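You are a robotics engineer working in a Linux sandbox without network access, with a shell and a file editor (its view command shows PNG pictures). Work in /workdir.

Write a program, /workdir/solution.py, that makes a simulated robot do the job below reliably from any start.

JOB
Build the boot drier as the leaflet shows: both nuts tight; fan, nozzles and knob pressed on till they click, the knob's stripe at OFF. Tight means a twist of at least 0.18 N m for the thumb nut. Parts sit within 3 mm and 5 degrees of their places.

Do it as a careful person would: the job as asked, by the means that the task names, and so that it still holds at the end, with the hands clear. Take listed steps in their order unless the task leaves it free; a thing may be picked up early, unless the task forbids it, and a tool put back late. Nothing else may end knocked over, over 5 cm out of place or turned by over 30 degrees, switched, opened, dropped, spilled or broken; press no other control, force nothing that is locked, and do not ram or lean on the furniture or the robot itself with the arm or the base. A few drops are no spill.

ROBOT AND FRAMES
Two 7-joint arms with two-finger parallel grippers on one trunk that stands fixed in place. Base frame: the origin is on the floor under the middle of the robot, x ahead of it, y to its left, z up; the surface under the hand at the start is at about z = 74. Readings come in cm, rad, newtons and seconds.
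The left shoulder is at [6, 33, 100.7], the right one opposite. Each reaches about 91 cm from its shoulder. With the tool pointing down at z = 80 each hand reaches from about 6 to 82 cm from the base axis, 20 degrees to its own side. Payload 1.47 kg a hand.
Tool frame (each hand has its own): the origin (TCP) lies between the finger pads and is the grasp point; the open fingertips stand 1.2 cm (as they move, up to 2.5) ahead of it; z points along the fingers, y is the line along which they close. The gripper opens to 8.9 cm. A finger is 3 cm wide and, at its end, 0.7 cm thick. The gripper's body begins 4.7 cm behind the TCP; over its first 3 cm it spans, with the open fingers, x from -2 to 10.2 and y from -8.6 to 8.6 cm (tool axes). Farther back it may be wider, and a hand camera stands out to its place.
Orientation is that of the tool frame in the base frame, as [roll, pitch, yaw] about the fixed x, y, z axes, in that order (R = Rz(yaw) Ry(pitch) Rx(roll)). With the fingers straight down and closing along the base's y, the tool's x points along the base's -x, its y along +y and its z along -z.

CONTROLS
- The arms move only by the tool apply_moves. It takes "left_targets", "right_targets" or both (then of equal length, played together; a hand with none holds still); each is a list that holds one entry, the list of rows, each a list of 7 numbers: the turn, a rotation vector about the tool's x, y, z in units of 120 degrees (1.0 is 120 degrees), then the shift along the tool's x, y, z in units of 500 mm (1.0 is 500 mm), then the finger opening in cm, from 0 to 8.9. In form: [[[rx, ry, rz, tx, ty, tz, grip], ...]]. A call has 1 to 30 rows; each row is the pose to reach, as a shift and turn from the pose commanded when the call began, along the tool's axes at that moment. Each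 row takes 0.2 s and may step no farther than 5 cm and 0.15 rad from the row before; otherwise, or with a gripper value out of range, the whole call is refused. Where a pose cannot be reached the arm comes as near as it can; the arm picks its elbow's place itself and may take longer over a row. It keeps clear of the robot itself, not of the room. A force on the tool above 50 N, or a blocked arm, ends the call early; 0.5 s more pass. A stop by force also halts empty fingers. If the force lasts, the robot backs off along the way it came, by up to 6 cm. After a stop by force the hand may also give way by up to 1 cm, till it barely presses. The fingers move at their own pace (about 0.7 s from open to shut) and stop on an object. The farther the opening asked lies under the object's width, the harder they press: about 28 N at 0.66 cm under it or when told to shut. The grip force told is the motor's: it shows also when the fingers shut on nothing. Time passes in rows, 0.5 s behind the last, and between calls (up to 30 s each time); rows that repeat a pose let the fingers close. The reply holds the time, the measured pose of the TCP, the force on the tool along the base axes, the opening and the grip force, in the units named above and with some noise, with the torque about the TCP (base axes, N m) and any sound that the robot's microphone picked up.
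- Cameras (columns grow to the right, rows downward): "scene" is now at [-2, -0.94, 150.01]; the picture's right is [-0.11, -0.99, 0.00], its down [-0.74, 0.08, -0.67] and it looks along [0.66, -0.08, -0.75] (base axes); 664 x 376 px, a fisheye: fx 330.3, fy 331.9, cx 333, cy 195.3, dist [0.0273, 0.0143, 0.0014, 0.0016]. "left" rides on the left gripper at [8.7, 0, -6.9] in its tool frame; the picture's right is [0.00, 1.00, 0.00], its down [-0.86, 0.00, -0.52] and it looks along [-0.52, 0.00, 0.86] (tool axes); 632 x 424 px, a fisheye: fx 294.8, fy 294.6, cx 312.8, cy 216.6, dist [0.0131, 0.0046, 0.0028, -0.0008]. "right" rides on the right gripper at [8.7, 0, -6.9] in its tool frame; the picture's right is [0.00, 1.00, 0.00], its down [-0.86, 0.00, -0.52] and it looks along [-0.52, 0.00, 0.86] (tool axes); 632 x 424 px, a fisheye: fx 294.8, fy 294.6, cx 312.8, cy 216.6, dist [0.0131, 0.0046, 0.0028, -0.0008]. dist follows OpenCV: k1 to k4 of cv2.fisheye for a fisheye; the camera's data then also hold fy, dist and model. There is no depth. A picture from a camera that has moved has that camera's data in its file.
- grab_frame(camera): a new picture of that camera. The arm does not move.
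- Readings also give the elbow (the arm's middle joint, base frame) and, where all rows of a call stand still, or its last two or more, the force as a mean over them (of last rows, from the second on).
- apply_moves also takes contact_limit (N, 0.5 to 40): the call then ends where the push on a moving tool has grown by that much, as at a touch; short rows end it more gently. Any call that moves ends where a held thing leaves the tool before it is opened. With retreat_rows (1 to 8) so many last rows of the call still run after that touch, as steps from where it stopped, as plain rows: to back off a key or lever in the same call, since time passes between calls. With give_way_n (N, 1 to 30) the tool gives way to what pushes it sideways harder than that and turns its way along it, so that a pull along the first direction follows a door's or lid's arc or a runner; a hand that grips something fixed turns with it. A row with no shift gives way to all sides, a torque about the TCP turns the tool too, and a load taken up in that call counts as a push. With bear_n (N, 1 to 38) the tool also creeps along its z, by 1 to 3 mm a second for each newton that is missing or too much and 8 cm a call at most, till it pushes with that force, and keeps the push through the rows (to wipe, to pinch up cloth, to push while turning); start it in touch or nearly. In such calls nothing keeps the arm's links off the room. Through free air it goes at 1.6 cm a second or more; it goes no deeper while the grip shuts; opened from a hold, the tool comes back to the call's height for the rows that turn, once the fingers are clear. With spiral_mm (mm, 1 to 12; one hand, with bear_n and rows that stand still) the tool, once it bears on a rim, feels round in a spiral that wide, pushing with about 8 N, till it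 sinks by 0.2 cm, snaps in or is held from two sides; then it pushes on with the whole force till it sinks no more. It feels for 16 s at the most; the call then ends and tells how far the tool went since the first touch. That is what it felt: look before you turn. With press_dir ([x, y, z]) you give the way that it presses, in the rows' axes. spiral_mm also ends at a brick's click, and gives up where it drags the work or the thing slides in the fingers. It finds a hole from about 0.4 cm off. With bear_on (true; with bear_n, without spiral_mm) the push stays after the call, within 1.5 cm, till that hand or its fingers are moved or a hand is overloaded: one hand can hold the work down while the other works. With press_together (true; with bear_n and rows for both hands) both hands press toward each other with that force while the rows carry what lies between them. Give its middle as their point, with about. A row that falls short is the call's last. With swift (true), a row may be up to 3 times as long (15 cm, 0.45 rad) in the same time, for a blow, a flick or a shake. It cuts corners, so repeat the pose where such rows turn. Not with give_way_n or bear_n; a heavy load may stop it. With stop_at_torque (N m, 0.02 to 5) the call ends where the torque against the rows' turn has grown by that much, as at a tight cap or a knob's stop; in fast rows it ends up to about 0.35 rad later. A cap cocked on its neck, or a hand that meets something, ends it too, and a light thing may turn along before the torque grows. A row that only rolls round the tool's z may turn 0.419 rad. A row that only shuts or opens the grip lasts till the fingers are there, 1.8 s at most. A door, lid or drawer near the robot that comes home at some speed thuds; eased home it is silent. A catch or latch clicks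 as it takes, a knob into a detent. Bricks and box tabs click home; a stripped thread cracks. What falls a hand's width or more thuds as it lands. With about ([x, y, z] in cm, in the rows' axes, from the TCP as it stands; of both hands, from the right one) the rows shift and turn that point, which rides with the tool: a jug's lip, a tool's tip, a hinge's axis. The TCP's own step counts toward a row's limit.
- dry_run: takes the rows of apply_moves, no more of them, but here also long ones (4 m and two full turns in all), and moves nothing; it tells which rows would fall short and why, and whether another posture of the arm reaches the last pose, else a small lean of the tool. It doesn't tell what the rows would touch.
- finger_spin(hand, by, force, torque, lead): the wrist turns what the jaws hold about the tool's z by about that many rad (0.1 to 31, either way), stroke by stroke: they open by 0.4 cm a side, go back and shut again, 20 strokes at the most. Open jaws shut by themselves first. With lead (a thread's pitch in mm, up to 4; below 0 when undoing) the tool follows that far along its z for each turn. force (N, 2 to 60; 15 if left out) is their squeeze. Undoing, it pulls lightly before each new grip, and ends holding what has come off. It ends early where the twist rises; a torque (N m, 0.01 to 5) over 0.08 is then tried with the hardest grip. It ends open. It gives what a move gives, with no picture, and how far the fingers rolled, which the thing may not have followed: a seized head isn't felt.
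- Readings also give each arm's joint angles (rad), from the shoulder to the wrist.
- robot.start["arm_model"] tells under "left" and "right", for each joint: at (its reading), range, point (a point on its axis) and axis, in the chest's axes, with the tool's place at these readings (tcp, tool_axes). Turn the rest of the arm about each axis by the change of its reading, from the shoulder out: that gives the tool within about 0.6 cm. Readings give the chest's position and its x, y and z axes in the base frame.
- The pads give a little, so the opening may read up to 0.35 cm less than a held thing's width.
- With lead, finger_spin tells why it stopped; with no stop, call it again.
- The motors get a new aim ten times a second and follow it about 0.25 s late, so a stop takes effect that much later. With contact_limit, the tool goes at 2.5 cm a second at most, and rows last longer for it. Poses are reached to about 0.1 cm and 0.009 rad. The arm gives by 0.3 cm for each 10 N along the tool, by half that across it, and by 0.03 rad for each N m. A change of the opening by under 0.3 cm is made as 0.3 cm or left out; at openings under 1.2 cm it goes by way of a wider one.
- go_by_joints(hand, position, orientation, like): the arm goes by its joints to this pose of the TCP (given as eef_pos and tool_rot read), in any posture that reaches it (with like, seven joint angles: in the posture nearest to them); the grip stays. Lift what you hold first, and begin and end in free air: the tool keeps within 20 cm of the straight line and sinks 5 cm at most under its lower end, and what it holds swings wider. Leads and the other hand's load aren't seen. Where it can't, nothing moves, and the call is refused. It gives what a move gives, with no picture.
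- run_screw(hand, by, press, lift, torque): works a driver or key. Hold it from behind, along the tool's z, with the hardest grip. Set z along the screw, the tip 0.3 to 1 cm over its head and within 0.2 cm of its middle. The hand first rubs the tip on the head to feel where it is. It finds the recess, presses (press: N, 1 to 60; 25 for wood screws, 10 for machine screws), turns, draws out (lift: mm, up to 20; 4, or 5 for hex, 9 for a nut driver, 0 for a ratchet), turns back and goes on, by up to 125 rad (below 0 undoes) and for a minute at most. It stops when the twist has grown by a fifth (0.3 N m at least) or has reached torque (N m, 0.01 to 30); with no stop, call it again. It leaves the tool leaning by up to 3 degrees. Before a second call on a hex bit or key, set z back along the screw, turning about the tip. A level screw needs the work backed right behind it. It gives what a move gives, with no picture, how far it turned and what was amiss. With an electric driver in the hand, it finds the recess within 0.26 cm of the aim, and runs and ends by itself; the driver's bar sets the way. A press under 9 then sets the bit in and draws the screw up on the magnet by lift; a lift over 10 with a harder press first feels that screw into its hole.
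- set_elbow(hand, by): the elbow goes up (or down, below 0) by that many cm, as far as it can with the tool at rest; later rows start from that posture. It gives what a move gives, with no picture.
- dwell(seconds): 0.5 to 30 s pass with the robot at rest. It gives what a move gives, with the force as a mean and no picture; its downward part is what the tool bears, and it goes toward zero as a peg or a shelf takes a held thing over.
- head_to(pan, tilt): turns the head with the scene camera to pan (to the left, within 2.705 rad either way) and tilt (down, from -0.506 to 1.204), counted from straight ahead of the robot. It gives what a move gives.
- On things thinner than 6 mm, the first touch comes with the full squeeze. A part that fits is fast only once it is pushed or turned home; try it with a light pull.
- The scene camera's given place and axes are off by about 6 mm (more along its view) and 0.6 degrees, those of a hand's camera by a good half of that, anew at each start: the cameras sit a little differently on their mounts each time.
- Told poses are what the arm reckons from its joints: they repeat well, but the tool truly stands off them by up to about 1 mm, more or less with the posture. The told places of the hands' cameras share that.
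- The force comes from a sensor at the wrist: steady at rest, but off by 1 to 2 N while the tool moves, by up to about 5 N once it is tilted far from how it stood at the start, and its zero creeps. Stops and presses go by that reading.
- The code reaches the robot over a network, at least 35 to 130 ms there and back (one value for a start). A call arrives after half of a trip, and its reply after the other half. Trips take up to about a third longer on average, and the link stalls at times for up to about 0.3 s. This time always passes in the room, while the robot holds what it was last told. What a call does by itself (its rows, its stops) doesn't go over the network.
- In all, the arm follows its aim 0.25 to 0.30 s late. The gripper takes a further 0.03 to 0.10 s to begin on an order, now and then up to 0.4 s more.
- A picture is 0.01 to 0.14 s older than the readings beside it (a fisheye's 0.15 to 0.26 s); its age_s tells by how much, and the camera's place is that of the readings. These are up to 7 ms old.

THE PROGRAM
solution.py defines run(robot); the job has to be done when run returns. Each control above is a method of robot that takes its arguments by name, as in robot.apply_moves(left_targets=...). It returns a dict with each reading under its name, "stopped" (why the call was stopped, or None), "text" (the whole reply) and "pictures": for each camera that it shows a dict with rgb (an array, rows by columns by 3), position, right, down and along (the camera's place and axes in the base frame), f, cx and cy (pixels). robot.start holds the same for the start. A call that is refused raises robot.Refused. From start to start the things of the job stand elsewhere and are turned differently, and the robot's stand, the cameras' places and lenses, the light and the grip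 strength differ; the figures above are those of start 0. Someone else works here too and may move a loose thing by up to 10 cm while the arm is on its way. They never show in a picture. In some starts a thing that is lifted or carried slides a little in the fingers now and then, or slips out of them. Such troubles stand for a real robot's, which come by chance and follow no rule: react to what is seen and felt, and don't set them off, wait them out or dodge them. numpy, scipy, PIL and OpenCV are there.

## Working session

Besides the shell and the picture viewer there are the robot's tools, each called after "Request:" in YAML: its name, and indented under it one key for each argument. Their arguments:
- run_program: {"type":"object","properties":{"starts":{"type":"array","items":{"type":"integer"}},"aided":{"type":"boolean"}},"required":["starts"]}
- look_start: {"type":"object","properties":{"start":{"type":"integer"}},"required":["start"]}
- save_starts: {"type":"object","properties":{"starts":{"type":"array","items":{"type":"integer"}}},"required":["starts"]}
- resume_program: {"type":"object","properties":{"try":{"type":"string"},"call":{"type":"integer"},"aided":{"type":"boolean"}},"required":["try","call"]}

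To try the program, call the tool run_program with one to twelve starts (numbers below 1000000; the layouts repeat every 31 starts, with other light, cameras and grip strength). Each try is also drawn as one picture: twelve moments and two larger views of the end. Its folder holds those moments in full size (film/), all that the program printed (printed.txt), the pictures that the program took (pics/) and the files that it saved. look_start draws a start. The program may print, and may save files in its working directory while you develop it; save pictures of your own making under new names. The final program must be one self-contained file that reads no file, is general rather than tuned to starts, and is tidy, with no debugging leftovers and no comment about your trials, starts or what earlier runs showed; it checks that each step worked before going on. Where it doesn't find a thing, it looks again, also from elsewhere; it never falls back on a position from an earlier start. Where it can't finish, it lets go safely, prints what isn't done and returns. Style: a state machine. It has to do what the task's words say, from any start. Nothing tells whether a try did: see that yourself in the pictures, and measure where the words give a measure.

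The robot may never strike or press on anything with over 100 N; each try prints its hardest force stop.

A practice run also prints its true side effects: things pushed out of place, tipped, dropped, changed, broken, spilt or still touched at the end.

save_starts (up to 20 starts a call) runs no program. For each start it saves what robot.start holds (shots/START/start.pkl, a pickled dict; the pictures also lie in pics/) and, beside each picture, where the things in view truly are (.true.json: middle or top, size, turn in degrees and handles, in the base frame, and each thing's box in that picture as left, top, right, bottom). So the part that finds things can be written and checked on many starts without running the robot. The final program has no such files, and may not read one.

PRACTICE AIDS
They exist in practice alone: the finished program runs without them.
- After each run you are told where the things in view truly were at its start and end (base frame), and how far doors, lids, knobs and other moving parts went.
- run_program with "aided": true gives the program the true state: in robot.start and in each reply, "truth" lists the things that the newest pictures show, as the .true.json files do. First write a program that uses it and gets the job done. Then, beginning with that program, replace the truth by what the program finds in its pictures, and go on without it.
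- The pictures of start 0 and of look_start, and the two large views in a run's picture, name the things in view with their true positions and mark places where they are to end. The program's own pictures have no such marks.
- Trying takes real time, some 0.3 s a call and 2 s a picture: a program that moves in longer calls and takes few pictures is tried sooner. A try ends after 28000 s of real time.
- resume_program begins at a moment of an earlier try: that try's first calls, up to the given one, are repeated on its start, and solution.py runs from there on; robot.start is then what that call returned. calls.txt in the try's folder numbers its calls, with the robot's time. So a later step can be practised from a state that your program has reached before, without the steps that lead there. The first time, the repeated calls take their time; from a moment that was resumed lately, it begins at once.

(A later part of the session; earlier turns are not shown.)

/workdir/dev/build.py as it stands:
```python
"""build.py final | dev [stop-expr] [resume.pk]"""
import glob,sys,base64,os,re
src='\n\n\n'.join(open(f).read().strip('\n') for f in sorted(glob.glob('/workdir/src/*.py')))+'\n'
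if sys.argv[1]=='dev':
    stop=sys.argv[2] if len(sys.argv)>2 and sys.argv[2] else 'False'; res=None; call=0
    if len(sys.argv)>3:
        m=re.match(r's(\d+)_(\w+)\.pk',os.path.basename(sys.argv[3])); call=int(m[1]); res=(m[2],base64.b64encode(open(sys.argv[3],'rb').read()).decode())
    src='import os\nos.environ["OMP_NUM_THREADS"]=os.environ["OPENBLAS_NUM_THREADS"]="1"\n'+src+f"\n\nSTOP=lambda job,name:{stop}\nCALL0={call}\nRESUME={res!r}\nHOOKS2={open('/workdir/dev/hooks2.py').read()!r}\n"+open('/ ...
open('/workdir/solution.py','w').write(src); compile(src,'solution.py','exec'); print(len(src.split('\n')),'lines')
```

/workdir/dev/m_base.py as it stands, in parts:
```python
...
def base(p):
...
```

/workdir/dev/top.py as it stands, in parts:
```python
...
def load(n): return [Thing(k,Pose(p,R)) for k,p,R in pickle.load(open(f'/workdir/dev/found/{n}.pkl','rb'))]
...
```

```bash
cd /workdir; cat dev/hooks2.py; python3 -c "
import pickle
for t in pickle.load(open('shots/0/all.pkl','rb')):
    if t['name'] in ('charcoal filter','boot drier base'): print(t)
"; for r in 020_start30:85:116 020_start7:90:118; do IFS=: read a lo hi <<< $r; echo "#### $a"; awk -v lo=$lo -v hi=$hi '{ if (match($0,/#[0-9]+/)) n=substr($0,RSTART+1,RLENGTH-1)+0; if (n>=lo && n<=hi) print }' runs/$a/log.txt | sed 's/q\[[^]]*\]//' | cut -c1-230; done
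```

```text
STATES='choose survey inspect sight pick carry insert set_down drag release verify tighten recover finish'.split()
wrap(Job,'confirm',lambda s,r,b,v,t,o:f'{r} sup {SUP} moved {t.middle-b} '+told(t),lambda s,v,t,o:t.middle)
def dload(s,r,b,v):
    d=s.arm.load.pose.R@b.pose.R.T
    return f'sup {SUP[0]} best {max(SUP)} shift {s.arm.load.middle-b.middle} turn {deg(turn_vector(d))} '+told(r)
wrap(Job,'refit_load',dload,lambda s,v:s.arm.load.at(s.arm.load.pose))
wrap(Job,'seen_height',lambda s,r,b,seat,*a:f'{r:.2f} sup {SUP} '+told(seat))
wrap(Job,'height',lambda s,r,b:f'{r:.2f}')
wrap(Planner,'drag',lambda s,r,b,*a:f'{r[0].hand} {r[1].p} shift {r[2]}')
{'name': 'boot drier base', 'centre': [52.2, -2.1, 77.8], 'size': [23.0, 20.0, 7.6], 'yaw': 90.0, 'tilt': 0, 'foot_top_z': [74.0, 81.6], 'box': [455, 112, 603, 240]}
{'name': 'charcoal filter', 'centre': [37.9, 29.8, 74.9], 'size': [1.4, 14.1, 4.5], 'yaw': -180.0, 'tilt': 100, 'foot_top_z': [73.1, 76.7], 'box': [613, 96, 654, 160]}
{'name': 'charcoal filter', 'centre': [49.2, 35.0, 77.1], 'size': [1.4, 14.1, 4.5], 'yaw': -172.0, 'tilt': 0, 'foot_top_z': [74.9, 79.4], 'box': [616, 170, 656, 196]}
#### 020_start30
      #85 191s apply l {'contact_limit': 6} p[35.38 29.44 80.01] F[ 0.3  0.2 -0.1] w2.6    
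      #86 192s apply l  p[35.38 29.45 80.  ] F[0.2 0.4 0.1] w1.4    
      #87 194s apply l {'contact_limit': 15} p[35.39 29.49 82.97] F[ 0.3  0.3 -0.8] w1.4    
== carry #87 194s cpu 112 wall 936
      #88 196s apply l  p[35.37 29.51 90.97] F[ 0.   0.3 -0.8] w1.4    
      #89 198s apply l  p[35.28 29.56 92.98] F[ 0.2  0.1 -0.6] w1.4    
      #90 200s go_by l  p[52.52 -9.24 93.2 ] F[ 0.1  0.2 -0.1] w1.4    
      #91 204s apply l {'contact_limit': 8} p[52.5  -9.29 87.19] F[ 0.1  0.2 -0.2] w1.4    
    refit_load [0.8s] sup 0.55 best 0.58 shift [-0.12 -0.05  0.05] turn [ 0.03 -0.24 -0.12] filter [53.27 -9.54 84.22] tilt 0.4 yaw 72.9 | err [-0.13  0.06  0.42] true tilt 1 yaw -107.0
    confirm [0.3s] True sup [0.64, 0.64] moved [-0.03  0.03 -0.03] drier [52.81 -2.9  77.77] tilt 0.1 yaw -107.2 | err [ 0. -0.] true tilt 0 yaw -107.0
      #93 206s apply l {'contact_limit': 6} p[52.52 -9.29 85.59] F[ 0.4  0.2 -0.1] w1.4    
    refit_load [0.8s] sup 0.56 best 0.57 shift [-0.02 -0.    0.05] turn [ 0.01 -0.14 -0.01] filter [53.31 -9.53 82.57] tilt 0.2 yaw 73.0 | err [-0.09  0.07  0.37] true tilt 1 yaw -107.0
    confirm [0.3s] True sup [0.63, 0.63] moved [-0.01 -0.02 -0.01] drier [52.8  -2.91 77.79] tilt 0.1 yaw -107.1 | err [-0.   -0.02] true tilt 0 yaw -107.0
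      #95 209s apply l {'contact_limit': 6} p[52.5  -9.29 85.06] F[-0.3  0.3  0.6] w1.4    
== insert #95 209s cpu 116 wall 978
      #96 210s apply l {'contact_limit': 3} p[52.46 -9.29 84.92] F[0.2 0.4 0. ] w1.4   stopped in row 5 (left hand): the force on the tool changed by as much as was asked; the commanded pose now lies on the row's line, as far alon
    height [0.0s] 4.78
    height [0.0s] 4.78
    height [0.0s] 4.78
      #97 212s apply l {'contact_limit': 15} p[52.54 -9.33 87.41] F[ 0.3  0.2 -0.1] w1.4    
== carry #97 212s cpu 116 wall 986
      #98 213s go_by l  p[52.64 -9.34 87.35] F[ 0.1  0.2 -0.1] w1.4    
    refit_load [0.7s] sup 0.57 best 0.58 shift [-0.02  0.    0.05] turn [ 0.03 -0.12 -0.03] filter [53.44 -9.59 84.28] tilt 0.3 yaw 73.0 | err [-0.06  0.01  0.28] true tilt 1 yaw -107.0
    confirm [0.3s] True sup [0.63, 0.63] moved [-0.   -0.04 -0.03] drier [52.8  -2.95 77.77] tilt 0.1 yaw -107.1 | err [-0.01 -0.06] true tilt 0 yaw -107.0
      #100 216s apply l {'contact_limit': 6} p[52.67 -9.41 85.7 ] F[0.1 0.4 0.1] w1.4    
    refit_load [0.7s] sup 0.56 best 0.56 shift [-0.    0.    0.04] turn [ 0.02 -0.09 -0.02] filter [53.49 -9.67 82.59] tilt 0.4 yaw 73.1 | err [-0.11  0.03  0.29] true tilt 1 yaw -107.0
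    confirm [0.3s] True sup [0.63, 0.63] moved [ 0.03  0.04 -0.01] drier [52.82 -2.91 77.79] tilt 0.1 yaw -107.1 | err [ 0.02 -0.01] true tilt 0 yaw -107.0
      #102 218s apply l {'contact_limit': 6} p[52.67 -9.32 85.15] F[0.  0.2 0. ] w1.4    
== insert #102 218s cpu 118 wall 1007
      #103 220s apply l {'contact_limit': 3} p[52.69 -9.35 85.06] F[0.3 0.5 1.3] w1.4   stopped in row 6 (left hand): the force on the tool changed by as much as was asked; the commanded pose now lies on the row's line, as far alo
    height [0.0s] 4.84
    height [0.0s] 4.84
    height [0.0s] 4.84
      #104 222s apply l {'contact_limit': 15} p[52.72 -9.34 87.35] F[ 0.3  0.2 -0.1] w1.4    
== carry #104 222s cpu 118 wall 1016
      #105 223s go_by l  p[52.41 -9.2  87.41] F[0.2 0.3 0.1] w1.4    
    refit_load [0.8s] sup 0.59 best 0.59 shift [-0.01 -0.    0.04] turn [ 0.02 -0.09 -0.02] filter [53.27 -9.47 84.27] tilt 0.1 yaw 73.1 | err [-0.03  0.03  0.27] true tilt 2 yaw -107.0
    confirm [0.3s] True sup [0.63, 0.63] moved [ 0.01  0.03 -0.02] drier [52.84 -2.87 77.78] tilt 0.1 yaw -107.1 | err [0.03 0.02] true tilt 0 yaw -107.0
      #107 226s apply l {'contact_limit': 6} p[52.37 -9.17 85.75] F[0.  0.2 0.1] w1.4    
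    refit_load [0.8s] sup 0.57 best 0.57 shift [ 0.   -0.    0.03] turn [ 0.01 -0.05 -0.  ] filter [53.25 -9.44 82.59] tilt 0.1 yaw 73.1 | err [-0.05  0.06  0.29] true tilt 2 yaw -107.0
    confirm [0.3s] True sup [0.64, 0.64] moved [-0.04 -0.02 -0.03] drier [52.8  -2.89 77.77] tilt 0.1 yaw -107.2 | err [-0.  0.] true tilt 0 yaw -107.0
      #109 228s apply l {'contact_limit': 6} p[52.31 -9.23 85.2 ] F[0.9 0.  0.3] w1.4    
== insert #109 228s cpu 121 wall 1041
      #110 231s apply l {'contact_limit': 3} p[52.35 -9.21 84.49] F[0.3 0.4 0.1] w1.4    
      #111 237s apply l {'contact_limit': 7} p[52.44 -9.28 80.68] F[1.4 0.1 0.9] w1.4   stopped in row 28 (left hand): the force on the tool changed by as much as was asked; the commanded pose now lies on the row's line, as far al
    height [0.0s] 0.41
    height [0.0s] 0.41
      #112 254s apply l {'bear_n': 8, 'spiral_mm': 3.5} p[52.28 -9.17 80.45] F[-2.5  1.5 11.1] w1.4  {'the left tool went since the first touch': [-0.16, 0.1, -0.22]}  
      #113 256s apply l  p[52.26 -9.14 80.45] F[ 0.8 -0.9  5.9] w1.4    
    height [0.0s] 0.19
    height [0.0s] 0.19
== release #113 256s cpu 121 wall 1131
      #114 257s apply l  p[52.23 -9.12 80.44] F[0.2 0.2 0.5] w2.6    
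      #115 259s apply l  p[49.53 -8.04 84.75] F[0.3 0.2 0.4] w2.6    
      #116 260s apply l  p[49.65 -8.35 85.17] F[0.1 0.2 0.3] w2.6    
== verify #116 260s cpu 121 wall 1136
    confirm [0.3s] True sup [0.64, 0.64] moved [-0.33  0.15 -0.03] drier [52.47 -2.74 77.77] tilt 0.1 yaw -106.9 | err [-0.03 -0.05] true tilt 0 yaw -107.0
    seen_height [0.4s] 0.05 sup [0.64, 0.64, 0.44, 0.44, 0.43, 0.42] filter [53.06 -9.4  77.1 ] tilt 0.1 yaw -106.9 | err [ 0.06 -0.   -0.  ] true tilt 0 yaw -107.0
#### 020_start7
      #90 201s apply l  p[47.43 38.57 80.19] F[-0.1 -0.6 -0.1] w1.39    
      #91 203s apply l {'contact_limit': 15} p[47.4  38.55 83.19] F[-0.2 -0.3 -0.6] w1.39    
== carry #91 203s cpu 118 wall 911
      #92 205s apply l  p[47.38 38.57 89.16] F[ 0.  -0.2 -0.7] w1.39    
      #93 209s go_by l  p[49.94  1.33 91.35] F[-0.2  0.2 -0.1] w1.39    
      #94 212s apply l {'contact_limit': 8} p[52.18 -0.28 87.28] F[-0.1 -0.4 -0.5] w1.39    
    refit_load [0.8s] sup 0.66 best 0.72 shift [-0.08  0.02 -0.06] turn [0.01 0.5  0.05] filter [53.45  3.12 84.28] tilt 0.4 yaw -20.8
    confirm [0.3s] True sup [0.67, 0.67] moved [ 0.05  0.05 -0.03] drier [46.84  2.89 77.77] tilt 0.1 yaw -20.5
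      #96 215s apply l {'contact_limit': 6} p[52.25 -0.26 85.57] F[-0.5 -0.3 -0.5] w1.39    
    refit_load [0.8s] sup 0.67 best 0.72 shift [-0.    0.   -0.01] turn [0.   0.07 0.01] filter [53.5   3.19 82.62] tilt 0.2 yaw -20.2
    confirm [0.3s] True sup [0.66, 0.66] moved [-0.01  0.   -0.02] drier [46.83  2.9  77.78] tilt 0.1 yaw -20.5
      #98 217s apply l {'contact_limit': 6} p[52.22 -0.32 84.95] F[-0.1 -0.4 -0.6] w1.39    
== insert #98 217s cpu 121 wall 953
      #99 218s apply l {'contact_limit': 3} p[52.26 -0.28 84.79] F[-0.2 -0.3  0. ] w1.39   stopped in row 4 (left hand): the force on the tool changed by as much as was asked; the commanded pose now lies on the row's line, as far 
    height [0.0s] 4.73
    height [0.0s] 4.73
    height [0.0s] 4.73
      #100 220s apply l {'contact_limit': 15} p[52.22 -0.33 87.33] F[-0.3 -0.1 -0.6] w1.39    
== carry #100 220s cpu 121 wall 961
      #101 221s go_by l  p[52.11 -0.46 87.28] F[ 0.1 -0.1 -0.5] w1.39    
    refit_load [0.9s] sup 0.67 best 0.72 shift [ 0. -0. -0.] turn [-0.   -0.01  0.02] filter [53.37  2.98 84.34] tilt 0.2 yaw -20.3
    confirm [0.3s] True sup [0.65, 0.65] moved [-0.01 -0.02 -0.02] drier [46.81  2.87 77.78] tilt 0.1 yaw -20.5
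      #103 224s apply l {'contact_limit': 6} p[52.15 -0.45 85.57] F[-0.1 -0.1 -0.5] w1.39    
    refit_load [0.8s] sup 0.67 best 0.71 shift [ 0.  0. -0.] turn [0.   0.02 0.01] filter [53.41  2.99 82.63] tilt 0.2 yaw -20.3
    confirm [0.3s] True sup [0.65, 0.65] moved [ 0.02  0.03 -0.03] drier [46.83  2.91 77.77] tilt 0.1 yaw -20.5
      #105 226s apply l {'contact_limit': 6} p[52.19 -0.5  84.94] F[-0.1 -0.2 -0.5] w1.39    
== insert #105 226s cpu 123 wall 982
      #106 228s apply l {'contact_limit': 3} p[52.18 -0.52 84.82] F[-0.1 -0.4  0.5] w1.39   stopped in row 5 (left hand): the force on the tool changed by as much as was asked; the commanded pose now lies on the row's line, as far
    height [0.0s] 4.77
    height [0.0s] 4.77
    height [0.0s] 4.77
      #107 230s apply l {'contact_limit': 15} p[52.15 -0.44 87.26] F[ 0.   0.  -0.4] w1.39    
== carry #107 230s cpu 123 wall 990
      #108 231s go_by l  p[52.32 -0.17 87.21] F[ 0.  -0.4 -0.3] w1.39    
    refit_load [0.8s] sup 0.66 best 0.71 shift [ 0. -0. -0.] turn [ 0.   -0.02  0.01] filter [53.57  3.27 84.27] tilt 0.2 yaw -20.2
    confirm [0.3s] True sup [0.67, 0.67] moved [-0.01 -0.01 -0.03] drier [46.82  2.9  77.77] tilt 0.1 yaw -20.4
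      #110 234s apply l {'contact_limit': 6} p[52.29 -0.2  85.5 ] F[ 0.1 -0.2 -0.3] w1.39    
    refit_load [0.8s] sup 0.67 best 0.72 shift [ 0.  0. -0.] turn [-0.    0.01 -0.  ] filter [53.55  3.24 82.56] tilt 0.2 yaw -20.4
    confirm [0.3s] True sup [0.66, 0.66] moved [-0.    0.   -0.04] drier [46.82  2.9  77.76] tilt 0.1 yaw -20.5
      #112 236s apply l {'contact_limit': 6} p[52.28 -0.15 84.89] F[-0.1 -0.3 -0.2] w1.39    
== insert #112 236s cpu 126 wall 1010
      #113 238s apply l {'contact_limit': 3} p[52.26 -0.15 84.17] F[ 0.1 -0.2 -0.3] w1.39    
      #114 244s apply l {'contact_limit': 7} p[52.25 -0.28 80.5 ] F[-0.1 -1.6  0.8] w1.39   stopped in row 27 (left hand): the force on the tool changed by as much as was asked; the commanded pose now lies on the row's line, as fa
    height [0.0s] 0.49
    height [0.0s] 0.49
      #115 253s apply l {'bear_n': 8, 'spiral_mm': 3.5} p[52.09 -0.24 80.26] F[-2.  -0.3  1.7] w1.39  {'the left tool went since the first touch': [-0.21, 0.06, -0.22]} stopped in row 2 (left hand): it sank and bears again, or is 
    height [0.0s] 0.28
    height [0.0s] 0.28
== release #115 253s cpu 126 wall 1055
      #116 254s apply l  p[52.14 -0.29 80.28] F[-0.2 -0.2  0.1] w2.6    
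      #117 255s apply l  p[52.06 -0.35 85.75] F[-0.1 -0.3  0.2] w2.6    
== verify #117 255s cpu 126 wall 1062
    confirm [0.3s] True sup [0.65, 0.65] moved [-0.21  0.07 -0.03] drier [46.61  2.97 77.77] tilt 0.1 yaw -20.5
    seen_height [0.5s] 0.25 sup [0.65, 0.65, 0.49, 0.49, 0.5, 0.46] filter [53.29  3.14 77.1 ] tilt 0.1 yaw -20.5
    build_in [0.3s] filter left tool tilt 0/0 from [40.92 35.07 74.9 ] to [41.68  7.49 74.87] SEAT width 1.4 open 2.6 holdcost 2.1 hold p [-0.  -3.5  5.3]
== pick #118 255s cpu 127 wall 1066
```

```bash
cd /workdir; cp solution.py /tmp/solution_028.py; rm -rf /tmp/src_028; cp -r src /tmp/src_028; python3 dev/build.py dev "COUNT['recover']>1 or (name=='sight')"
```

```text
2034 lines
```

Request:
run_program:
  starts: [89,90,80]
  aided: true

```text
start 89: the program ran to its end; ended at 328 s after 172 calls; force stops 0; side effects: none; picture: runs/029_start89/film.png
truly, at the start (base frame, cm): boot drier base middle [54.0, 3.2, 77.8], turned 89.0 degrees; charcoal filter middle [57.6, 35.9, 77.1], turned 5.0 degrees; charcoal filter middle [43.4, 33.6, 74.7], turned 7.0 degrees; drier cover middle [68.8, 35.2, 77.1], turned -81.0 degrees; short air tube middle [69.3, -7.7, 75.4], turned 179.0 degrees; long air tube middle [74.0, -18.5, 82.5], turned -90.0 degrees; short air tube middle [67.1, -42.4, 79.1], turned -135.0 degrees; long air tube middle [74.0, -25.5, 82.5], turned -90.0 degrees; fan wheel middle [55.1, 23.3, 76.6], turned -85.0 degrees; thumb nut middle [69.9, -36.2, 75.6], turned 163.0 degrees; thumb nut middle [60.9, -31.8, 75.6], turned -72.0 degrees; air nozzle middle [55.6, -16.2, 76.7], turned -137.0 degrees; air nozzle middle [46.5, -10.7, 75.7], turned 92.0 degrees; air nozzle middle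 [60.9, -23.8, 76.7], turned -2.0 degrees; air nozzle middle [50.7, -27.1, 76.7], turned 1.0 degrees; timer knob middle [53.3, -41.9, 75.0], turned 172.0 degrees
truly, at the end (base frame, cm): boot drier base middle [54.0, 3.2, 77.8], turned 89.0 degrees; charcoal filter middle [51.7, 9.4, 77.1], turned 89.0 degrees; charcoal filter middle [51.4, -3.0, 77.1], turned 89.0 degrees; drier cover middle [68.8, 35.2, 77.1], turned -81.0 degrees; short air tube middle [69.3, -7.7, 75.4], turned 179.0 degrees; long air tube middle [74.0, -18.5, 82.5], turned -90.0 degrees; short air tube middle [67.1, -42.4, 79.1], turned -135.0 degrees; long air tube middle [74.0, -25.5, 82.5], turned -90.0 degrees; fan wheel middle [51.5, 3.2, 77.5], turned 179.0 degrees; thumb nut middle [69.9, -36.2, 75.6], turned 163.0 degrees; thumb nut middle [60.9, -31.8, 75.6], turned -72.0 degrees; air nozzle middle [55.6, -16.2, 76.7], turned -137.0 degrees; air nozzle middle [60.2, -50.2, 75.8], turned -57.0 degrees; air nozzle middle [60.9, -23.8, 76.7], turned -2.0 degrees; air nozzle middle [50.7, -27.1, 76.7], turned 1.0 degrees; timer knob middle [53.3, -41.9, 75.0], turned 172.0 degrees
sim 328s calls 170 cpu 108 wall 775 rss 205MB

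start 90: the program ran to its end; ended at 352 s after 180 calls; force stops 0; side effects: none; picture: runs/029_start90/film.png
truly, at the start (base frame, cm): boot drier base middle [60.7, 5.2, 77.8], turned 91.0 degrees; charcoal filter middle [52.5, 40.0, 77.1], turned 0.0 degrees; charcoal filter middle [37.5, 32.9, 74.7], turned 1.0 degrees; drier cover middle [65.0, 36.0, 77.1], turned -90.0 degrees; short air tube middle [41.7, -29.7, 80.0], turned 167.0 degrees; long air tube middle [69.0, -13.5, 82.5], turned -90.0 degrees; short air tube middle [62.0, -20.5, 80.0], turned -90.0 degrees; long air tube middle [69.0, -20.5, 82.5], turned -90.0 degrees; fan wheel middle [49.0, 27.7, 76.6], turned -90.0 degrees; thumb nut middle [45.1, -37.5, 74.7], turned 106.0 degrees; thumb nut middle [60.8, -35.4, 74.7], turned 28.0 degrees; air nozzle middle [53.0, -13.0, 77.3], turned -90.0 degrees; air nozzle middle [46.0, -13.0, 77.3], turned -90.0 degrees; air nozzle middle [59.7, -26.5, 76.7], turned -96.0 degrees; air nozzle middle [47.9, -29.8, 76.7], turned 130.0 degrees; timer knob middle [51.1, -38.2, 75.0], turned 132.0 degrees
truly, at the end (base frame, cm): boot drier base middle [60.5, 5.3, 77.8], turned 91.0 degrees; charcoal filter middle [57.9, 11.4, 77.1], turned -89.0 degrees; charcoal filter middle [58.2, -0.9, 77.1], turned 91.0 degrees; drier cover middle [65.0, 36.0, 77.1], turned -90.0 degrees; short air tube middle [41.7, -29.7, 80.0], turned 167.0 degrees; long air tube middle [69.0, -13.5, 82.5], turned -90.0 degrees; short air tube middle [62.0, -20.5, 80.0], turned -90.0 degrees; long air tube middle [69.0, -20.5, 82.5], turned -90.0 degrees; fan wheel middle [58.0, 5.2, 77.5], turned -147.0 degrees; thumb nut middle [45.1, -37.5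, 74.7], turned 106.0 degrees; thumb nut middle [60.8, -35.4, 74.7], turned 28.0 degrees; air nozzle middle [53.0, -13.0, 77.3], turned -90.0 degrees; air nozzle middle [46.0, -13.0, 77.3], turned -90.0 degrees; air nozzle middle [59.7, -26.5, 76.7], turned -96.0 degrees; air nozzle middle [47.9, -29.8, 76.7], turned 130.0 degrees; timer knob middle [51.1, -38.2, 75.0], turned 132.0 degrees
sim 351s calls 179 cpu 106 wall 797 rss 211MB

start 80: the program ran to its end; ended at 272 s after 136 calls; force stops 0; side effects: none; picture: runs/029_start80/film.png
truly, at the start (base frame, cm): boot drier base middle [56.4, -7.6, 77.8], turned -91.0 degrees; charcoal filter middle [57.5, 25.0, 77.1], turned 0.0 degrees; charcoal filter middle [43.4, 23.2, 74.7], turned -167.0 degrees; drier cover middle [70.0, 21.0, 77.1], turned -90.0 degrees; short air tube middle [67.0, -28.5, 80.0], turned -90.0 degrees; long air tube middle [74.0, -28.5, 82.5], turned -90.0 degrees; short air tube middle [68.7, -54.5, 75.4], turned 179.0 degrees; long air tube middle [74.0, -35.5, 82.5], turned -90.0 degrees; fan wheel middle [56.0, 10.6, 76.6], turned 100.0 degrees; thumb nut middle [65.1, -53.1, 74.7], turned 162.0 degrees; thumb nut middle [61.1, -40.8, 75.6], turned 106.0 degrees; air nozzle middle [60.6, -21.5, 75.7], turned 80.0 degrees; air nozzle middle [52.4, -24.2, 76.6], turned 29.0 degrees; air nozzle middle [61.9, -30.6, 76.7], turned 0.0 degrees; air nozzle middle [50.2, -37.4, 76.7], turned 19.0 degrees; timer knob middle [59.9, -52.6, 75.0], turned -26.0 degrees
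truly, at the end (base frame, cm): boot drier base middle [56.4, -7.6, 77.8], turned -91.0 degrees; charcoal filter middle [59.0, -1.5, 77.1], turned 90.0 degrees; charcoal filter middle [58.9, -13.9, 77.1], turned -91.0 degrees; drier cover middle [70.0, 21.0, 77.1], turned -90.0 degrees; short air tube middle [67.0, -28.5, 80.0], turned -90.0 degrees; long air tube middle [74.0, -28.5, 82.5], turned -90.0 degrees; short air tube middle [68.7, -54.5, 75.4], turned 179.0 degrees; long air tube middle [74.0, -35.5, 82.5], turned -90.0 degrees; fan wheel middle [58.9, -7.6, 77.5], turned 68.0 degrees; thumb nut middle [65.1, -53.1, 74.7], turned 162.0 degrees; thumb nut middle [61.1, -40.8, 75.6], turned 106.0 degrees; air nozzle middle [60.6, -21.5, 75.7], turned 80.0 degrees; air nozzle middle [52.4, -24.2, 76.6], turned 29.0 degrees; air nozzle middle [61.9, -30.6, 76.7], turned 0.0 degrees; air nozzle middle [50.2, -37.4, 76.7], turned 19.0 degrees; timer knob middle [59.9, -52.6, 75.0], turned -26.0 degrees
sim 272s calls 136 cpu 99 wall 639 rss 206MB
```

```bash
cd /workdir; cp /tmp/solution_028.py solution.py; for n in 89 90 80; do echo "#### $n"; grep -E "refit_load.*filter|confirm.*(filter)|== insert|contact_limit': (3|7)\}|spiral|build_in.*filter" runs/029_start$n/log.txt | sed 's/q\[[^]]*\]//; s/stopped in row.*/STOP/; s/refit_load \[[0-9.]*s\]//; s/  */ /g' | cut -c1-200; done
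```

```text
#### 89
 #45 100s apply r {'contact_limit': 3} p[ 60.1 -50.04 77. ] F[ 0.3 -0.2 0.4] w4.81 STOP
== insert #66 137s cpu 78 wall 328
 #67 140s apply l {'contact_limit': 3} p[51.5 3.27 80.74] F[-0.2 0.4 -0.1] w1.77 
 #68 141s apply l {'contact_limit': 3} p[51.52 3.28 80.45] F[ 0. -0.1 0.3] w1.77 STOP
 build_in [0.3s] filter left tool tilt 0/0 from [57.55 35.94 74.9 ] to [51.65 9.43 74.88] SEAT width 1.4 open 2.6 holdcost 2.1 hold p [-0. -3.5 5.3]
 confirm [0.1s] True sup [0.6, 0.6] moved [-0.01 -0.06 0.01] filter [57.53 35.88 77.13] tilt 0.0 yaw 5.2 | err [-0.07 -0.02 0.03] true tilt 0 yaw 5.0
 sup 0.66 best 0.68 shift [-0.11 0.01 -0.03] turn [-0. -0.26 -0.03] filter [51.54 9.43 84.29] tilt 0.2 yaw 88.7 | err [-0.06 0.03 -0.01] true tilt 0 yaw 88.0
 sup 0.68 best 0.69 shift [-0.02 0. 0.01] turn [-0.01 -0.12 -0.04] filter [51.59 9.41 82.58] tilt 0.3 yaw 88.8 | err [-0.01 0.01 -0.02] true tilt 0 yaw 88.0
== insert #97 186s cpu 84 wall 449
 #98 189s apply l {'contact_limit': 3} p[55.22 9.27 84.33] F[ 0.1 0.4 -0.5] w1.39 
 #99 196s apply l {'contact_limit': 7} p[55.25 9.3 80.16] F[0. 0.5 0.1] w1.39 STOP
 build_in [2.1s] filter left tool tilt 30/60 from [41.26 33.19 74.71] to [53.69 55.12 81.05] spot tilt 90 width 4.45 open 5.7 holdcost 1.6 hold p [ 2.32 -5.84 2.23]
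 confirm [0.1s] True sup [0.62, 0.62] moved [-0.03 0.03 -0. ] filter [43.41 33.64 74.71] tilt 90.0 yaw -71.7 | err [0.01 0.04 0.01] true tilt 90 yaw 7.0
 sup 0.61 best 0.62 shift [ 0.01 -0.07 -0.02] turn [-0.07 0.12 -0.13] filter [53.02 53.06 84.18] tilt 89.8 yaw 162.3 | err [0.02 0.06 0.08] true tilt 90 yaw -18.0
 #118 232s apply l {'contact_limit': 3} p[50.81 53.69 87. ] F[0. 0.8 1.1] w4.47 STOP
 build_in [0.4s] filter left tool tilt 60/30 from [53.73 55.06 81.05] to [51.41 -2.99 74.89] SEAT width 1.4 open 2.6 holdcost 0.0 hold p [-0. -0.9 5.06]
 confirm [0.1s] True sup [0.56, 0.56] moved [ 0.02 0.09 -0.01] filter [53.05 53.04 81.04] tilt 90.0 yaw 162.3 | err [0.05 0.14 0.04] true tilt 90 yaw -18.0
 sup 0.8 best 0.8 shift [-0.05 -0.04 -0.02] turn [-0.12 -0.7 -0.07] filter [51.45 -3.02 84.36] tilt 0.8 yaw -90.9 | err [ 0.05 -0.02 -0.04] true tilt 180 yaw 89.0
 sup 0.79 best 0.79 shift [-0.01 0. -0.01] turn [-0.04 -0.1 0.01] filter [51.37 -2.95 82.63] tilt 0.2 yaw -91.2 | err [ 0.07 -0.05 0.03] true tilt 179 yaw 89.0
== insert #144 283s cpu 98 wall 666
 #145 286s apply l {'contact_limit': 3} p[50.49 -2.97 84.54] F[-0.2 0.5 1.3] w1.39 STOP
 sup 0.8 best 0.8 shift [-0. 0. -0.] turn [-0.01 0.01 0. ] filter [51.22 -2.89 84.31] tilt 0.2 yaw -91.2 | err [0.02 0.01 0.01] true tilt 179 yaw 89.0
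 sup 0.79 best 0.8 shift [ 0. 0. -0.] turn [ 0. 0. -0.] filter [51.12 -2.9 82.63] tilt 0.2 yaw -91.2 | err [ 0.02 -0. -0.07] true tilt 179 yaw 89.0
== insert #152 295s cpu 100 wall 695
 #153 297s apply l {'contact_limit': 3} p[50.33 -2.94 84.52] F[0. 0.7 1. ] w1.39 STOP
 sup 0.79 best 0.79 shift [-0. 0. 0.] turn [ 0. 0.02 -0. ] filter [51.57 -2.96 84.29] tilt 0.2 yaw -91.2 | err [ 0.07 -0.06 -0.01] true tilt 179 yaw 89.0
 sup 0.79 best 0.79 shift [ 0. 0. -0.] turn [ 0. 0. -0.01] filter [51.5 -2.92 82.65] tilt 0.2 yaw -91.2 | err [ 0.1 -0.02 -0.05] true tilt 179 yaw 89.0
== insert #159 305s cpu 103 wall 720
 #160 307s apply l {'contact_limit': 3} p[50.6 -2.91 84.17] F[-0.4 0.2 -0.1] w1.39 
 #161 314s apply l {'contact_limit': 7} p[50.55 -2.95 79.91] F[-1.2 0.5 0.1] w1.39 STOP
#### 90
== insert #57 120s cpu 71 wall 275
 #58 122s apply l {'contact_limit': 3} p[58.12 5.19 81.36] F[ 0.4 -0.2 -0.3] w1.76 STOP
 #59 133s apply l {'bear_n': 25, 'spiral_mm': 3.5} p[58.03 5.33 80.44] F[-0.4 -0.4 1.3] w1.76 {'the left tool went since the first touch': [-0.15, 0.18, 0.01]} STOP
 build_in [0.4s] filter left tool tilt 0/0 from [52.43 39.99 74.9 ] to [57.89 11.4 74.84] SEAT width 1.4 open 2.6 holdcost 2.1 hold p [-0. -3.5 5.3]
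 confirm [0.1s] True sup [0.59, 0.59] moved [0.01 0.03 0. ] filter [52.44 40.02 77.13] tilt 0.0 yaw 179.8 | err [-0.06 0.02 0.03] true tilt 0 yaw 0.0
 sup 0.66 best 0.67 shift [-0.06 0.01 -0.01] turn [ 0.02 -0.16 0.04] filter [57.85 11.4 84.3 ] tilt 0.3 yaw 91.2 | err [-0.05 -0. 0. ] true tilt 0 yaw -89.0
 sup 0.67 best 0.68 shift [-0.01 -0. 0.01] turn [ 0.01 -0.07 0.02] filter [57.91 11.38 82.6 ] tilt 0.3 yaw 91.2 | err [-0.09 -0.02 -0. ] true tilt 0 yaw -89.0
== insert #89 183s cpu 77 wall 419
 #90 185s apply l {'contact_limit': 3} p[61.44 11.51 84.76] F[-0.2 -0.3 -0.7] w1.4 STOP
 sup 0.66 best 0.67 shift [-0. -0. 0.01] turn [ 0.02 -0.01 0. ] filter [58.04 11.41 84.27] tilt 0.1 yaw 91.2 | err [-0.06 0.01 -0.03] true tilt 0 yaw -89.0
 sup 0.67 best 0.69 shift [-0. -0. 0.] turn [ 0.01 -0.01 0. ] filter [58.12 11.44 82.56] tilt 0.0 yaw 91.2 | err [-0.08 0.04 -0.04] true tilt 0 yaw -89.0
== insert #96 193s cpu 80 wall 447
 #97 195s apply l {'contact_limit': 3} p[61.72 11.46 84.91] F[ 0.2 -0.1 0.3] w1.4 STOP
 sup 0.67 best 0.69 shift [-0. -0. 0.] turn [0.01 0.01 0.01] filter [57.77 11.4 84.27] tilt 0.1 yaw 91.2 | err [-0.13 0. -0.03] true tilt 0 yaw -89.0
 sup 0.67 best 0.69 shift [-0. -0. 0.] turn [ 0.01 -0. -0. ] filter [57.78 11.41 82.56] tilt 0.1 yaw 91.2 | err [-0.12 0.01 -0.04] true tilt 0 yaw -89.0
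== insert #103 204s cpu 83 wall 478
 #104 206s apply l {'contact_limit': 3} p[61.37 11.46 84.4 ] F[ 0.5 -0.6 -0.6] w1.4 
 #105 213s apply l {'contact_limit': 7} p[61.41 11.45 80.27] F[-0.2 0.3 4.1] w1.4 
 build_in [3.2s] filter left tool tilt 30/60 from [35.32 32.89 74.71] to [51.55 54.6 81.05] spot tilt 90 width 4.45 open 5.7 holdcost 1.6 hold p [ 2.32 -5.84 2.23]
 confirm [0.1s] True sup [0.68, 0.68] moved [-0.13 -0.01 -0.01] filter [37.42 32.95 74.7 ] tilt 90.0 yaw -83.3 | err [-0.08 0.05 -0. ] true tilt 90 yaw 1.0
 sup 0.61 best 0.61 shift [ 0.02 0.01 -0. ] turn [0.01 0.17 0.03] filter [50.03 52.97 84.2 ] tilt 89.9 yaw 135.8 | err [ 0.03 -0.03 0.1 ] true tilt 90 yaw -44.0
 #122 250s apply l {'contact_limit': 3} p[48.35 54.61 86.97] F[-1.5 -1.6 -1.1] w4.49 STOP
 build_in [0.2s] filter left tool tilt 45/45 from [51.59 54.63 81.05] to [58.14 -0.98 74.84] SEAT width 1.4 open 2.6 holdcost 0.0 hold p [-0. -1.27 4.77]
 confirm [0.1s] True sup [0.64, 0.64] moved [ 0.17 0.15 -0. ] filter [50.21 53.18 81.05] tilt 90.0 yaw 135.8 | err [0.11 0.18 0.05] true tilt 90 yaw -44.0
 sup 0.8 best 0.82 shift [-0.13 0.04 -0.13] turn [ 0.12 0.87 -0. ] filter [58.17 -0.92 84.54] tilt 0.7 yaw -89.0 | err [-0.03 -0.02 -0.16] true tilt 179 yaw 91.0
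 sup 0.82 best 0.83 shift [-0.01 0. -0.01] turn [ 0.04 -0.07 -0.04] filter [58.11 -0.95 82.65] tilt 0.1 yaw -89.0 | err [-0.09 -0.05 -0.15] true tilt 179 yaw 91.0
== insert #147 300s cpu 95 wall 675
 #148 302s apply l {'contact_limit': 3} p[56.83 -0.98 83.91] F[-0.7 -1.6 -0.8] w1.4 STOP
 sup 0.82 best 0.83 shift [-0.01 -0. -0.01] turn [ 0.02 -0.1 -0.03] filter [57.88 -1. 84.34] tilt 0.2 yaw -88.9 | err [-0.12 0. -0.06] true tilt 179 yaw 91.0
 sup 0.82 best 0.82 shift [-0.01 -0. -0.01] turn [ 0.02 -0.08 -0.02] filter [57.9 -0.98 82.52] tilt 0.1 yaw -88.9 | err [-0.1 0.02 -0.08] true tilt 179 yaw 91.0
== insert #154 310s cpu 98 wall 700
 #155 312s apply l {'contact_limit': 3} p[56.61 -1.03 84.19] F[-0.9 -1.5 -1.3] w1.4 STOP
 sup 0.82 best 0.82 shift [-0. -0. -0.01] turn [ 0.02 -0.08 -0.02] filter [58.2 -0.88 84.34] tilt 0.2 yaw -88.9 | err [-0.1 0.02 -0.06] true tilt 179 yaw 91.0
 sup 0.83 best 0.83 shift [-0.01 0. -0. ] turn [ 0.01 -0.07 -0.01] filter [58.2 -0.92 82.65] tilt 0.2 yaw -88.9 | err [-0.1 -0.02 -0.05] true tilt 179 yaw 91.0
== insert #161 319s cpu 100 wall 724
 #162 322s apply l {'contact_limit': 3} p[56.94 -0.99 83.97] F[-1. -1.5 -0.8] w1.4 STOP
 sup 0.82 best 0.83 shift [-0. -0. -0.01] turn [ 0. -0.06 -0. ] filter [58.08 -0.8 84.39] tilt 0.3 yaw -88.9 | err [-0.12 0. -0.11] true tilt 179 yaw 91.0
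 sup 0.83 best 0.83 shift [-0.01 -0. -0. ] turn [-0. -0.07 0. ] filter [58.12 -0.81 82.59] tilt 0.4 yaw -88.9 | err [-0.08 -0.01 -0.11] true tilt 179 yaw 91.0
== insert #168 330s cpu 102 wall 750
 #169 333s apply l {'contact_limit': 3} p[56.8 -0.83 83.62] F[-1. -1.4 -1.5] w1.4 
 #170 339s apply l {'contact_limit': 7} p[56.84 -0.93 79.42] F[-0.9 -3.9 3.5] w1.4 
#### 80
== insert #51 107s cpu 77 wall 270
 #52 109s apply r {'contact_limit': 3} p[58.92 -7.66 80.72] F[ 0. -0.1 -0.1] w1.8 
 #53 111s apply r {'contact_limit': 3} p[58.96 -7.63 80.44] F[-0.4 -0.3 0.4] w1.8 STOP
 build_in [0.3s] filter left tool tilt 0/0 from [57.57 25.14 74.9 ] to [59.01 -1.47 74.86] SEAT width 1.4 open 2.6 holdcost 2.1 hold p [-0. 3.5 5.3]
 confirm [0.1s] True sup [0.55, 0.55] moved [ 0.01 -0.08 0.01] filter [57.58 25.06 77.14] tilt 0.0 yaw -0.2 | err [0.08 0.06 0.04] true tilt 0 yaw 0.0
 sup 0.46 best 0.47 shift [-0.02 0.01 -0.04] turn [ 0.02 -0.27 -0.01] filter [58.97 -1.51 84.29] tilt 0.4 yaw 89.4 | err [ 0.07 -0.01 0.09] true tilt 0 yaw 90.0
 sup 0.46 best 0.47 shift [ 0. -0. -0.01] turn [ 0.01 -0.07 -0.01] filter [59.13 -1.42 82.63] tilt 0.1 yaw 89.4 | err [ 0.03 -0.02 0.03] true tilt 0 yaw 90.0
== insert #81 155s cpu 83 wall 386
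 #82 158s apply l {'contact_limit': 3} p[55.61 -1.4 84.31] F[-0.2 -0.1 -0.6] w1.4 
 #83 164s apply l {'contact_limit': 7} p[55.6 -1.46 80.24] F[-0.4 0.3 0.3] w1.4 STOP
 build_in [2.2s] filter left tool tilt 30/60 from [45.75 22.94 74.71] to [60.91 41.14 81.05] spot tilt 90 width 4.45 open 5.7 holdcost 1.6 hold p [ 2.32 -5.84 2.23]
 confirm [0.1s] True sup [0.72, 0.72] moved [-0.04 -0.06 0. ] filter [43.5 23.17 74.71] tilt 90.0 yaw 82.3 | err [ 0.1 -0.03 0.01] true tilt 90 yaw -167.0
 sup 0.41 best 0.51 shift [ 0.02 0.03 -0.06] turn [ 0.06 -0.17 0.09] filter [58.96 40.03 84.18] tilt 89.9 yaw 120.6 | err [0.06 0.13 0.08] true tilt 89 yaw 121.0
 #101 202s apply l {'contact_limit': 3} p[57.84 42.03 86.93] F[-0.2 0.2 -1.3] w4.48 STOP
 build_in [0.3s] filter left tool tilt 45/45 from [60.89 41.12 81.05] to [ 58.97 -13.9 74.95] SEAT width 1.4 open 2.6 holdcost 0.0 hold p [0. 1.27 4.77]
 confirm [0.1s] True sup [0.6, 0.6] moved [-0.03 -0.14 0. ] filter [58.94 39.85 81.05] tilt 90.0 yaw -59.5 | err [ 0.04 -0.05 0.05] true tilt 90 yaw 121.0
 sup 0.56 best 0.58 shift [-0.06 -0.03 -0.02] turn [ 0.03 -0.1 -0.06] filter [ 58.89 -13.86 84.37] tilt 0.1 yaw 89.0 | err [ 0.09 -0.06 0.07] true tilt 0 yaw -91.0
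 sup 0.56 best 0.57 shift [-0.01 -0. -0. ] turn [ 0.02 -0.01 -0.01] filter [ 58.95 -13.81 82.69] tilt 0.2 yaw 89.0 | err [ 0.05 -0.01 0.09] true tilt 0 yaw -91.0
== insert #125 249s cpu 95 wall 588
 #126 252s apply l {'contact_limit': 3} p[ 57.69 -13.79 83.88] F[-0.1 0. -1.2] w1.4 
 #127 258s apply l {'contact_limit': 7} p[ 57.77 -13.88 79.78] F[-1. 0.8 3.2] w1.4 
```

```bash
cd /workdir; cat > solution.py <<'E'
import numpy as np
from scipy.spatial.transform import Rotation
def run(robot):
    def show(r,tag):
        print(tag,round(r['time'],1),np.round(r['left_eef_pos'],2),'F',r['left_contact_force'],'M',r['left_moment'],r.get('stopped'),{k:v for k,v in r.items() if 'since' in k})
    def truth():
        r=robot.grab_frame(camera='left')
        print([(t['name'][:8],t['centre'],t['yaw'],t['tilt']) for t in r['truth'] if 'filter' in t['name'] or 'base' in t['name']])
    show(robot.start,'start'); truth()
    R=Rotation.from_euler('xyz',robot.start['left_tool_rot']).as_matrix()
    rows=np.zeros((2,7)).tolist()
    show(robot.apply_moves(left_targets=[rows],bear_n=3,spiral_mm=3.5,press_dir=(-R[2]).tolist()),'spiral'); truth()
E
```

```text
(no output)
```

Request:
resume_program:
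  try: "029_start90"
  call: 97
  aided: true

```text
start 90: the program ran to its end; ended at 206 s after 3 calls; force stops 0; side effects: airer filter0 is still touched; picture: runs/030_start90/film.png
truly, at the start (base frame, cm): boot drier base middle [60.7, 5.2, 77.8], turned 91.0 degrees; charcoal filter middle [52.5, 40.0, 77.1], turned 0.0 degrees; charcoal filter middle [37.5, 32.9, 74.7], turned 1.0 degrees; drier cover middle [65.0, 36.0, 77.1], turned -90.0 degrees; short air tube middle [41.7, -29.7, 80.0], turned 167.0 degrees; long air tube middle [69.0, -13.5, 82.5], turned -90.0 degrees; short air tube middle [62.0, -20.5, 80.0], turned -90.0 degrees; long air tube middle [69.0, -20.5, 82.5], turned -90.0 degrees; fan wheel middle [49.0, 27.7, 76.6], turned -90.0 degrees; thumb nut middle [45.1, -37.5, 74.7], turned 106.0 degrees; thumb nut middle [60.8, -35.4, 74.7], turned 28.0 degrees; air nozzle middle [53.0, -13.0, 77.3], turned -90.0 degrees; air nozzle middle [46.0, -13.0, 77.3], turned -90.0 degrees; air nozzle middle [59.7, -26.5, 76.7], turned -96.0 degrees; air nozzle middle [47.9, -29.8, 76.7], turned 130.0 degrees; timer knob middle [51.1, -38.2, 75.0], turned 132.0 degrees
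truly, at the end (base frame, cm): boot drier base middle [60.5, 5.3, 77.8], turned 91.0 degrees; charcoal filter middle [57.9, 11.4, 77.2], turned -89.0 degrees; charcoal filter middle [37.5, 32.9, 74.7], turned 1.0 degrees; drier cover middle [65.0, 36.0, 77.1], turned -90.0 degrees; short air tube middle [41.7, -29.7, 80.0], turned 167.0 degrees; long air tube middle [69.0, -13.5, 82.5], turned -90.0 degrees; short air tube middle [62.0, -20.5, 80.0], turned -90.0 degrees; long air tube middle [69.0, -20.5, 82.5], turned -90.0 degrees; fan wheel middle [58.0, 5.2, 77.5], turned -147.0 degrees; thumb nut middle [45.1, -37.5, 74.7], turned 106.0 degrees; thumb nut middle [60.8, -35.4, 74.7], turned 28.0 degrees; air nozzle middle [53.0, -13.0, 77.3], turned -90.0 degrees; air nozzle middle [46.0, -13.0, 77.3], turned -90.0 degrees; air nozzle middle [59.7, -26.5, 76.7], turned -96.0 degrees; air nozzle middle [47.9, -29.8, 76.7], turned 130.0 degrees; timer knob middle [51.1, -38.2, 75.0], turned 132.0 degrees
start 195.2 [61.72 11.49 84.9 ] F [0.2, -0.1, 0.3] M [0.03, 0.02, 0.02] stopped in row 8 (left hand): the force on the tool changed by as much as was asked; the commanded pose now lies on the row's line, as far along as the tool got {}
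[('boot dri', [60.5, 5.3, 77.8], 91.0, 0), ('charcoal', [58.3, 11.4, 81.8], -89.0, 0), ('charcoal', [37.5, 32.9, 74.7], 1.0, 90)]
spiral 205.9 [61.43 11.44 80.24] F [0.7, -0.2, 0.4] M [0.02, 0.05, 0.01] stopped in row 2 (left hand): it sank and bears again, or is held from two sides; the commanded pose is now the measured one {'the left tool went since the first touch': [-0.23, -0.07, -4.65]}
[('boot dri', [60.5, 5.3, 77.8], 91.0, 0), ('charcoal', [57.9, 11.4, 77.2], -89.0, 0), ('charcoal', [37.5, 32.9, 74.7], 1.0, 90)]
```

```bash
cd /workdir; cp /tmp/solution_028.py solution.py
```

```text
(no output)
```

```bash
cd /workdir; cat > solution.py <<'E'
import numpy as np
from scipy.spatial.transform import Rotation
def run(robot):
    last=[robot.start]
    def show(r,tag):
        last[0]=r
        print(tag,round(r['time'],1),np.round(r['left_eef_pos'],2),'F',r['left_contact_force'],'M',r['left_moment'],str(r.get('stopped'))[28:90],[v for k,v in r.items() if 'since' in k])
    def truth():
        r=robot.grab_frame(camera='left')
        print('   ',[(t['centre'],t['yaw'],t['tilt']) for t in r['truth'] if ('filter' in t['name'] or 'base' in t['name']) and t['centre'][1]<20])
        return [t for t in r['truth'] if 'base' in t['name']][0]
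    R=Rotation.from_euler('xyz',robot.start['left_tool_rot']).as_matrix()
    def to(p,step,**k):
        d=(np.array(p)-last[0]['left_eef_pos'])@R; n=min(28,1+int(np.linalg.norm(d)/step))
        rows=np.zeros((n+1,7)); rows[:,3:6]=np.outer(np.r_[1:n+1,n]/n,d/50)
        last[0]=robot.apply_moves(left_targets=[rows.tolist()],**k); return last[0]
    for a,b in [(-0.25,0),(-0.15,0.08),(0.15,-0.12),(-0.35,-0.1)]:
        p=last[0]['left_eef_pos']; to((p[0],p[1],85.5),1.0); base=truth()['centre']
        x,y=61.38+a+base[0]-60.5,11.45+b+base[1]-5.3
        to((x,y,85.1),0.3); show(to((x,y,84.4),0.08,contact_limit=3),f'touch {a} {b}')
        show(robot.apply_moves(left_targets=[np.zeros((2,7)).tolist()],bear_n=3,spiral_mm=3.5,press_dir=(-R[2]).tolist()),'  spiral'); truth()
E
```

```text
(no output)
```

Request:
resume_program:
  try: "029_start90"
  call: 97
  aided: true

```text
start 90: the program ran to its end; ended at 266 s after 24 calls; force stops 0; side effects: airer filter0 is still touched; picture: runs/031_start90/film.png
truly, at the start (base frame, cm): boot drier base middle [60.7, 5.2, 77.8], turned 91.0 degrees; charcoal filter middle [52.5, 40.0, 77.1], turned 0.0 degrees; charcoal filter middle [37.5, 32.9, 74.7], turned 1.0 degrees; drier cover middle [65.0, 36.0, 77.1], turned -90.0 degrees; short air tube middle [41.7, -29.7, 80.0], turned 167.0 degrees; long air tube middle [69.0, -13.5, 82.5], turned -90.0 degrees; short air tube middle [62.0, -20.5, 80.0], turned -90.0 degrees; long air tube middle [69.0, -20.5, 82.5], turned -90.0 degrees; fan wheel middle [49.0, 27.7, 76.6], turned -90.0 degrees; thumb nut middle [45.1, -37.5, 74.7], turned 106.0 degrees; thumb nut middle [60.8, -35.4, 74.7], turned 28.0 degrees; air nozzle middle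 [53.0, -13.0, 77.3], turned -90.0 degrees; air nozzle middle [46.0, -13.0, 77.3], turned -90.0 degrees; air nozzle middle [59.7, -26.5, 76.7], turned -96.0 degrees; air nozzle middle [47.9, -29.8, 76.7], turned 130.0 degrees; timer knob middle [51.1, -38.2, 75.0], turned 132.0 degrees
truly, at the end (base frame, cm): boot drier base middle [60.5, 5.3, 77.8], turned 91.0 degrees; charcoal filter middle [57.9, 11.4, 77.2], turned -89.0 degrees; charcoal filter middle [37.5, 32.9, 74.7], turned 1.0 degrees; drier cover middle [65.0, 36.0, 77.1], turned -90.0 degrees; short air tube middle [41.7, -29.7, 80.0], turned 167.0 degrees; long air tube middle [69.0, -13.5, 82.5], turned -90.0 degrees; short air tube middle [62.0, -20.5, 80.0], turned -90.0 degrees; long air tube middle [69.0, -20.5, 82.5], turned -90.0 degrees; fan wheel middle [58.0, 5.2, 77.5], turned -147.0 degrees; thumb nut middle [45.1, -37.5, 74.7], turned 106.0 degrees; thumb nut middle [60.8, -35.4, 74.7], turned 28.0 degrees; air nozzle middle [53.0, -13.0, 77.3], turned -90.0 degrees; air nozzle middle [46.0, -13.0, 77.3], turned -90.0 degrees; air nozzle middle [59.7, -26.5, 76.7], turned -96.0 degrees; air nozzle middle [47.9, -29.8, 76.7], turned 130.0 degrees; timer knob middle [51.1, -38.2, 75.0], turned 132.0 degrees
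    [([60.5, 5.3, 77.8], 91.0, 0), ([58.2, 11.4, 82.4], -89.0, 0)]
touch -0.25 0 199.6 [61.14 11.43 84.94] F [0.5, -0.1, 0.7] M [0.01, 0.18, -0.01] : the force on the tool changed by as much as was asked; the c []
  spiral 210.9 [61.33 11.48 80.47] F [0.6, -0.2, 0.6] M [0.01, 0.17, 0.0]  [[0.22, 0.06, -4.49]]
    [([60.5, 5.3, 77.8], 91.0, 0), ([57.9, 11.4, 77.3], -89.0, 1)]
    [([60.5, 5.3, 77.8], 91.0, 0), ([57.9, 11.3, 82.3], -89.0, 1)]
touch -0.15 0.08 217.1 [61.24 11.51 84.33] F [0.6, -0.2, -0.5] M [0.03, 0.04, 0.01]  []
  spiral 232.1 [61.45 11.5  80.24] F [0.5, 0.1, 0.8] M [-0.03, -0.02, -0.12] : it sank and bears again, or is held from two sides; the comm [[0.07, 0.02, -0.17]]
    [([60.5, 5.3, 77.8], 91.0, 0), ([57.9, 11.4, 77.2], -89.0, 0)]
    [([60.5, 5.3, 77.8], 91.0, 0), ([58.0, 11.4, 82.5], -88.0, 0)]
touch 0.15 -0.12 237.4 [61.49 11.22 84.81] F [-0.3, -0.2, -0.2] M [0.0, 0.06, 0.0] : the force on the tool changed by as much as was asked; the c []
  spiral 246.1 [61.45 11.47 80.22] F [0.5, -0.1, 0.7] M [0.0, 0.15, 0.01]  [[-0.06, 0.16, -4.6]]
    [([60.5, 5.3, 77.8], 91.0, 0), ([58.0, 11.4, 77.2], -89.0, 0)]
    [([60.5, 5.3, 77.8], 91.0, 0), ([58.0, 11.4, 82.4], -89.0, 0)]
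touch -0.35 -0.1 251.7 [61.03 11.34 84.83] F [0.2, 0.2, 0.1] M [-0.02, 0.15, 0.01] : the force on the tool changed by as much as was asked; the c []
  spiral 265.5 [61.36 11.48 80.31] F [2.7, -0.4, 0.2] M [-0.04, 0.1, 0.06]  [[0.27, 0.13, -4.52]]
    [([60.5, 5.3, 77.8], 91.0, 0), ([57.9, 11.4, 77.2], -89.0, 1)]
```

```bash
cd /workdir; cp /tmp/solution_028.py solution.py
```

```text
(no output)
```

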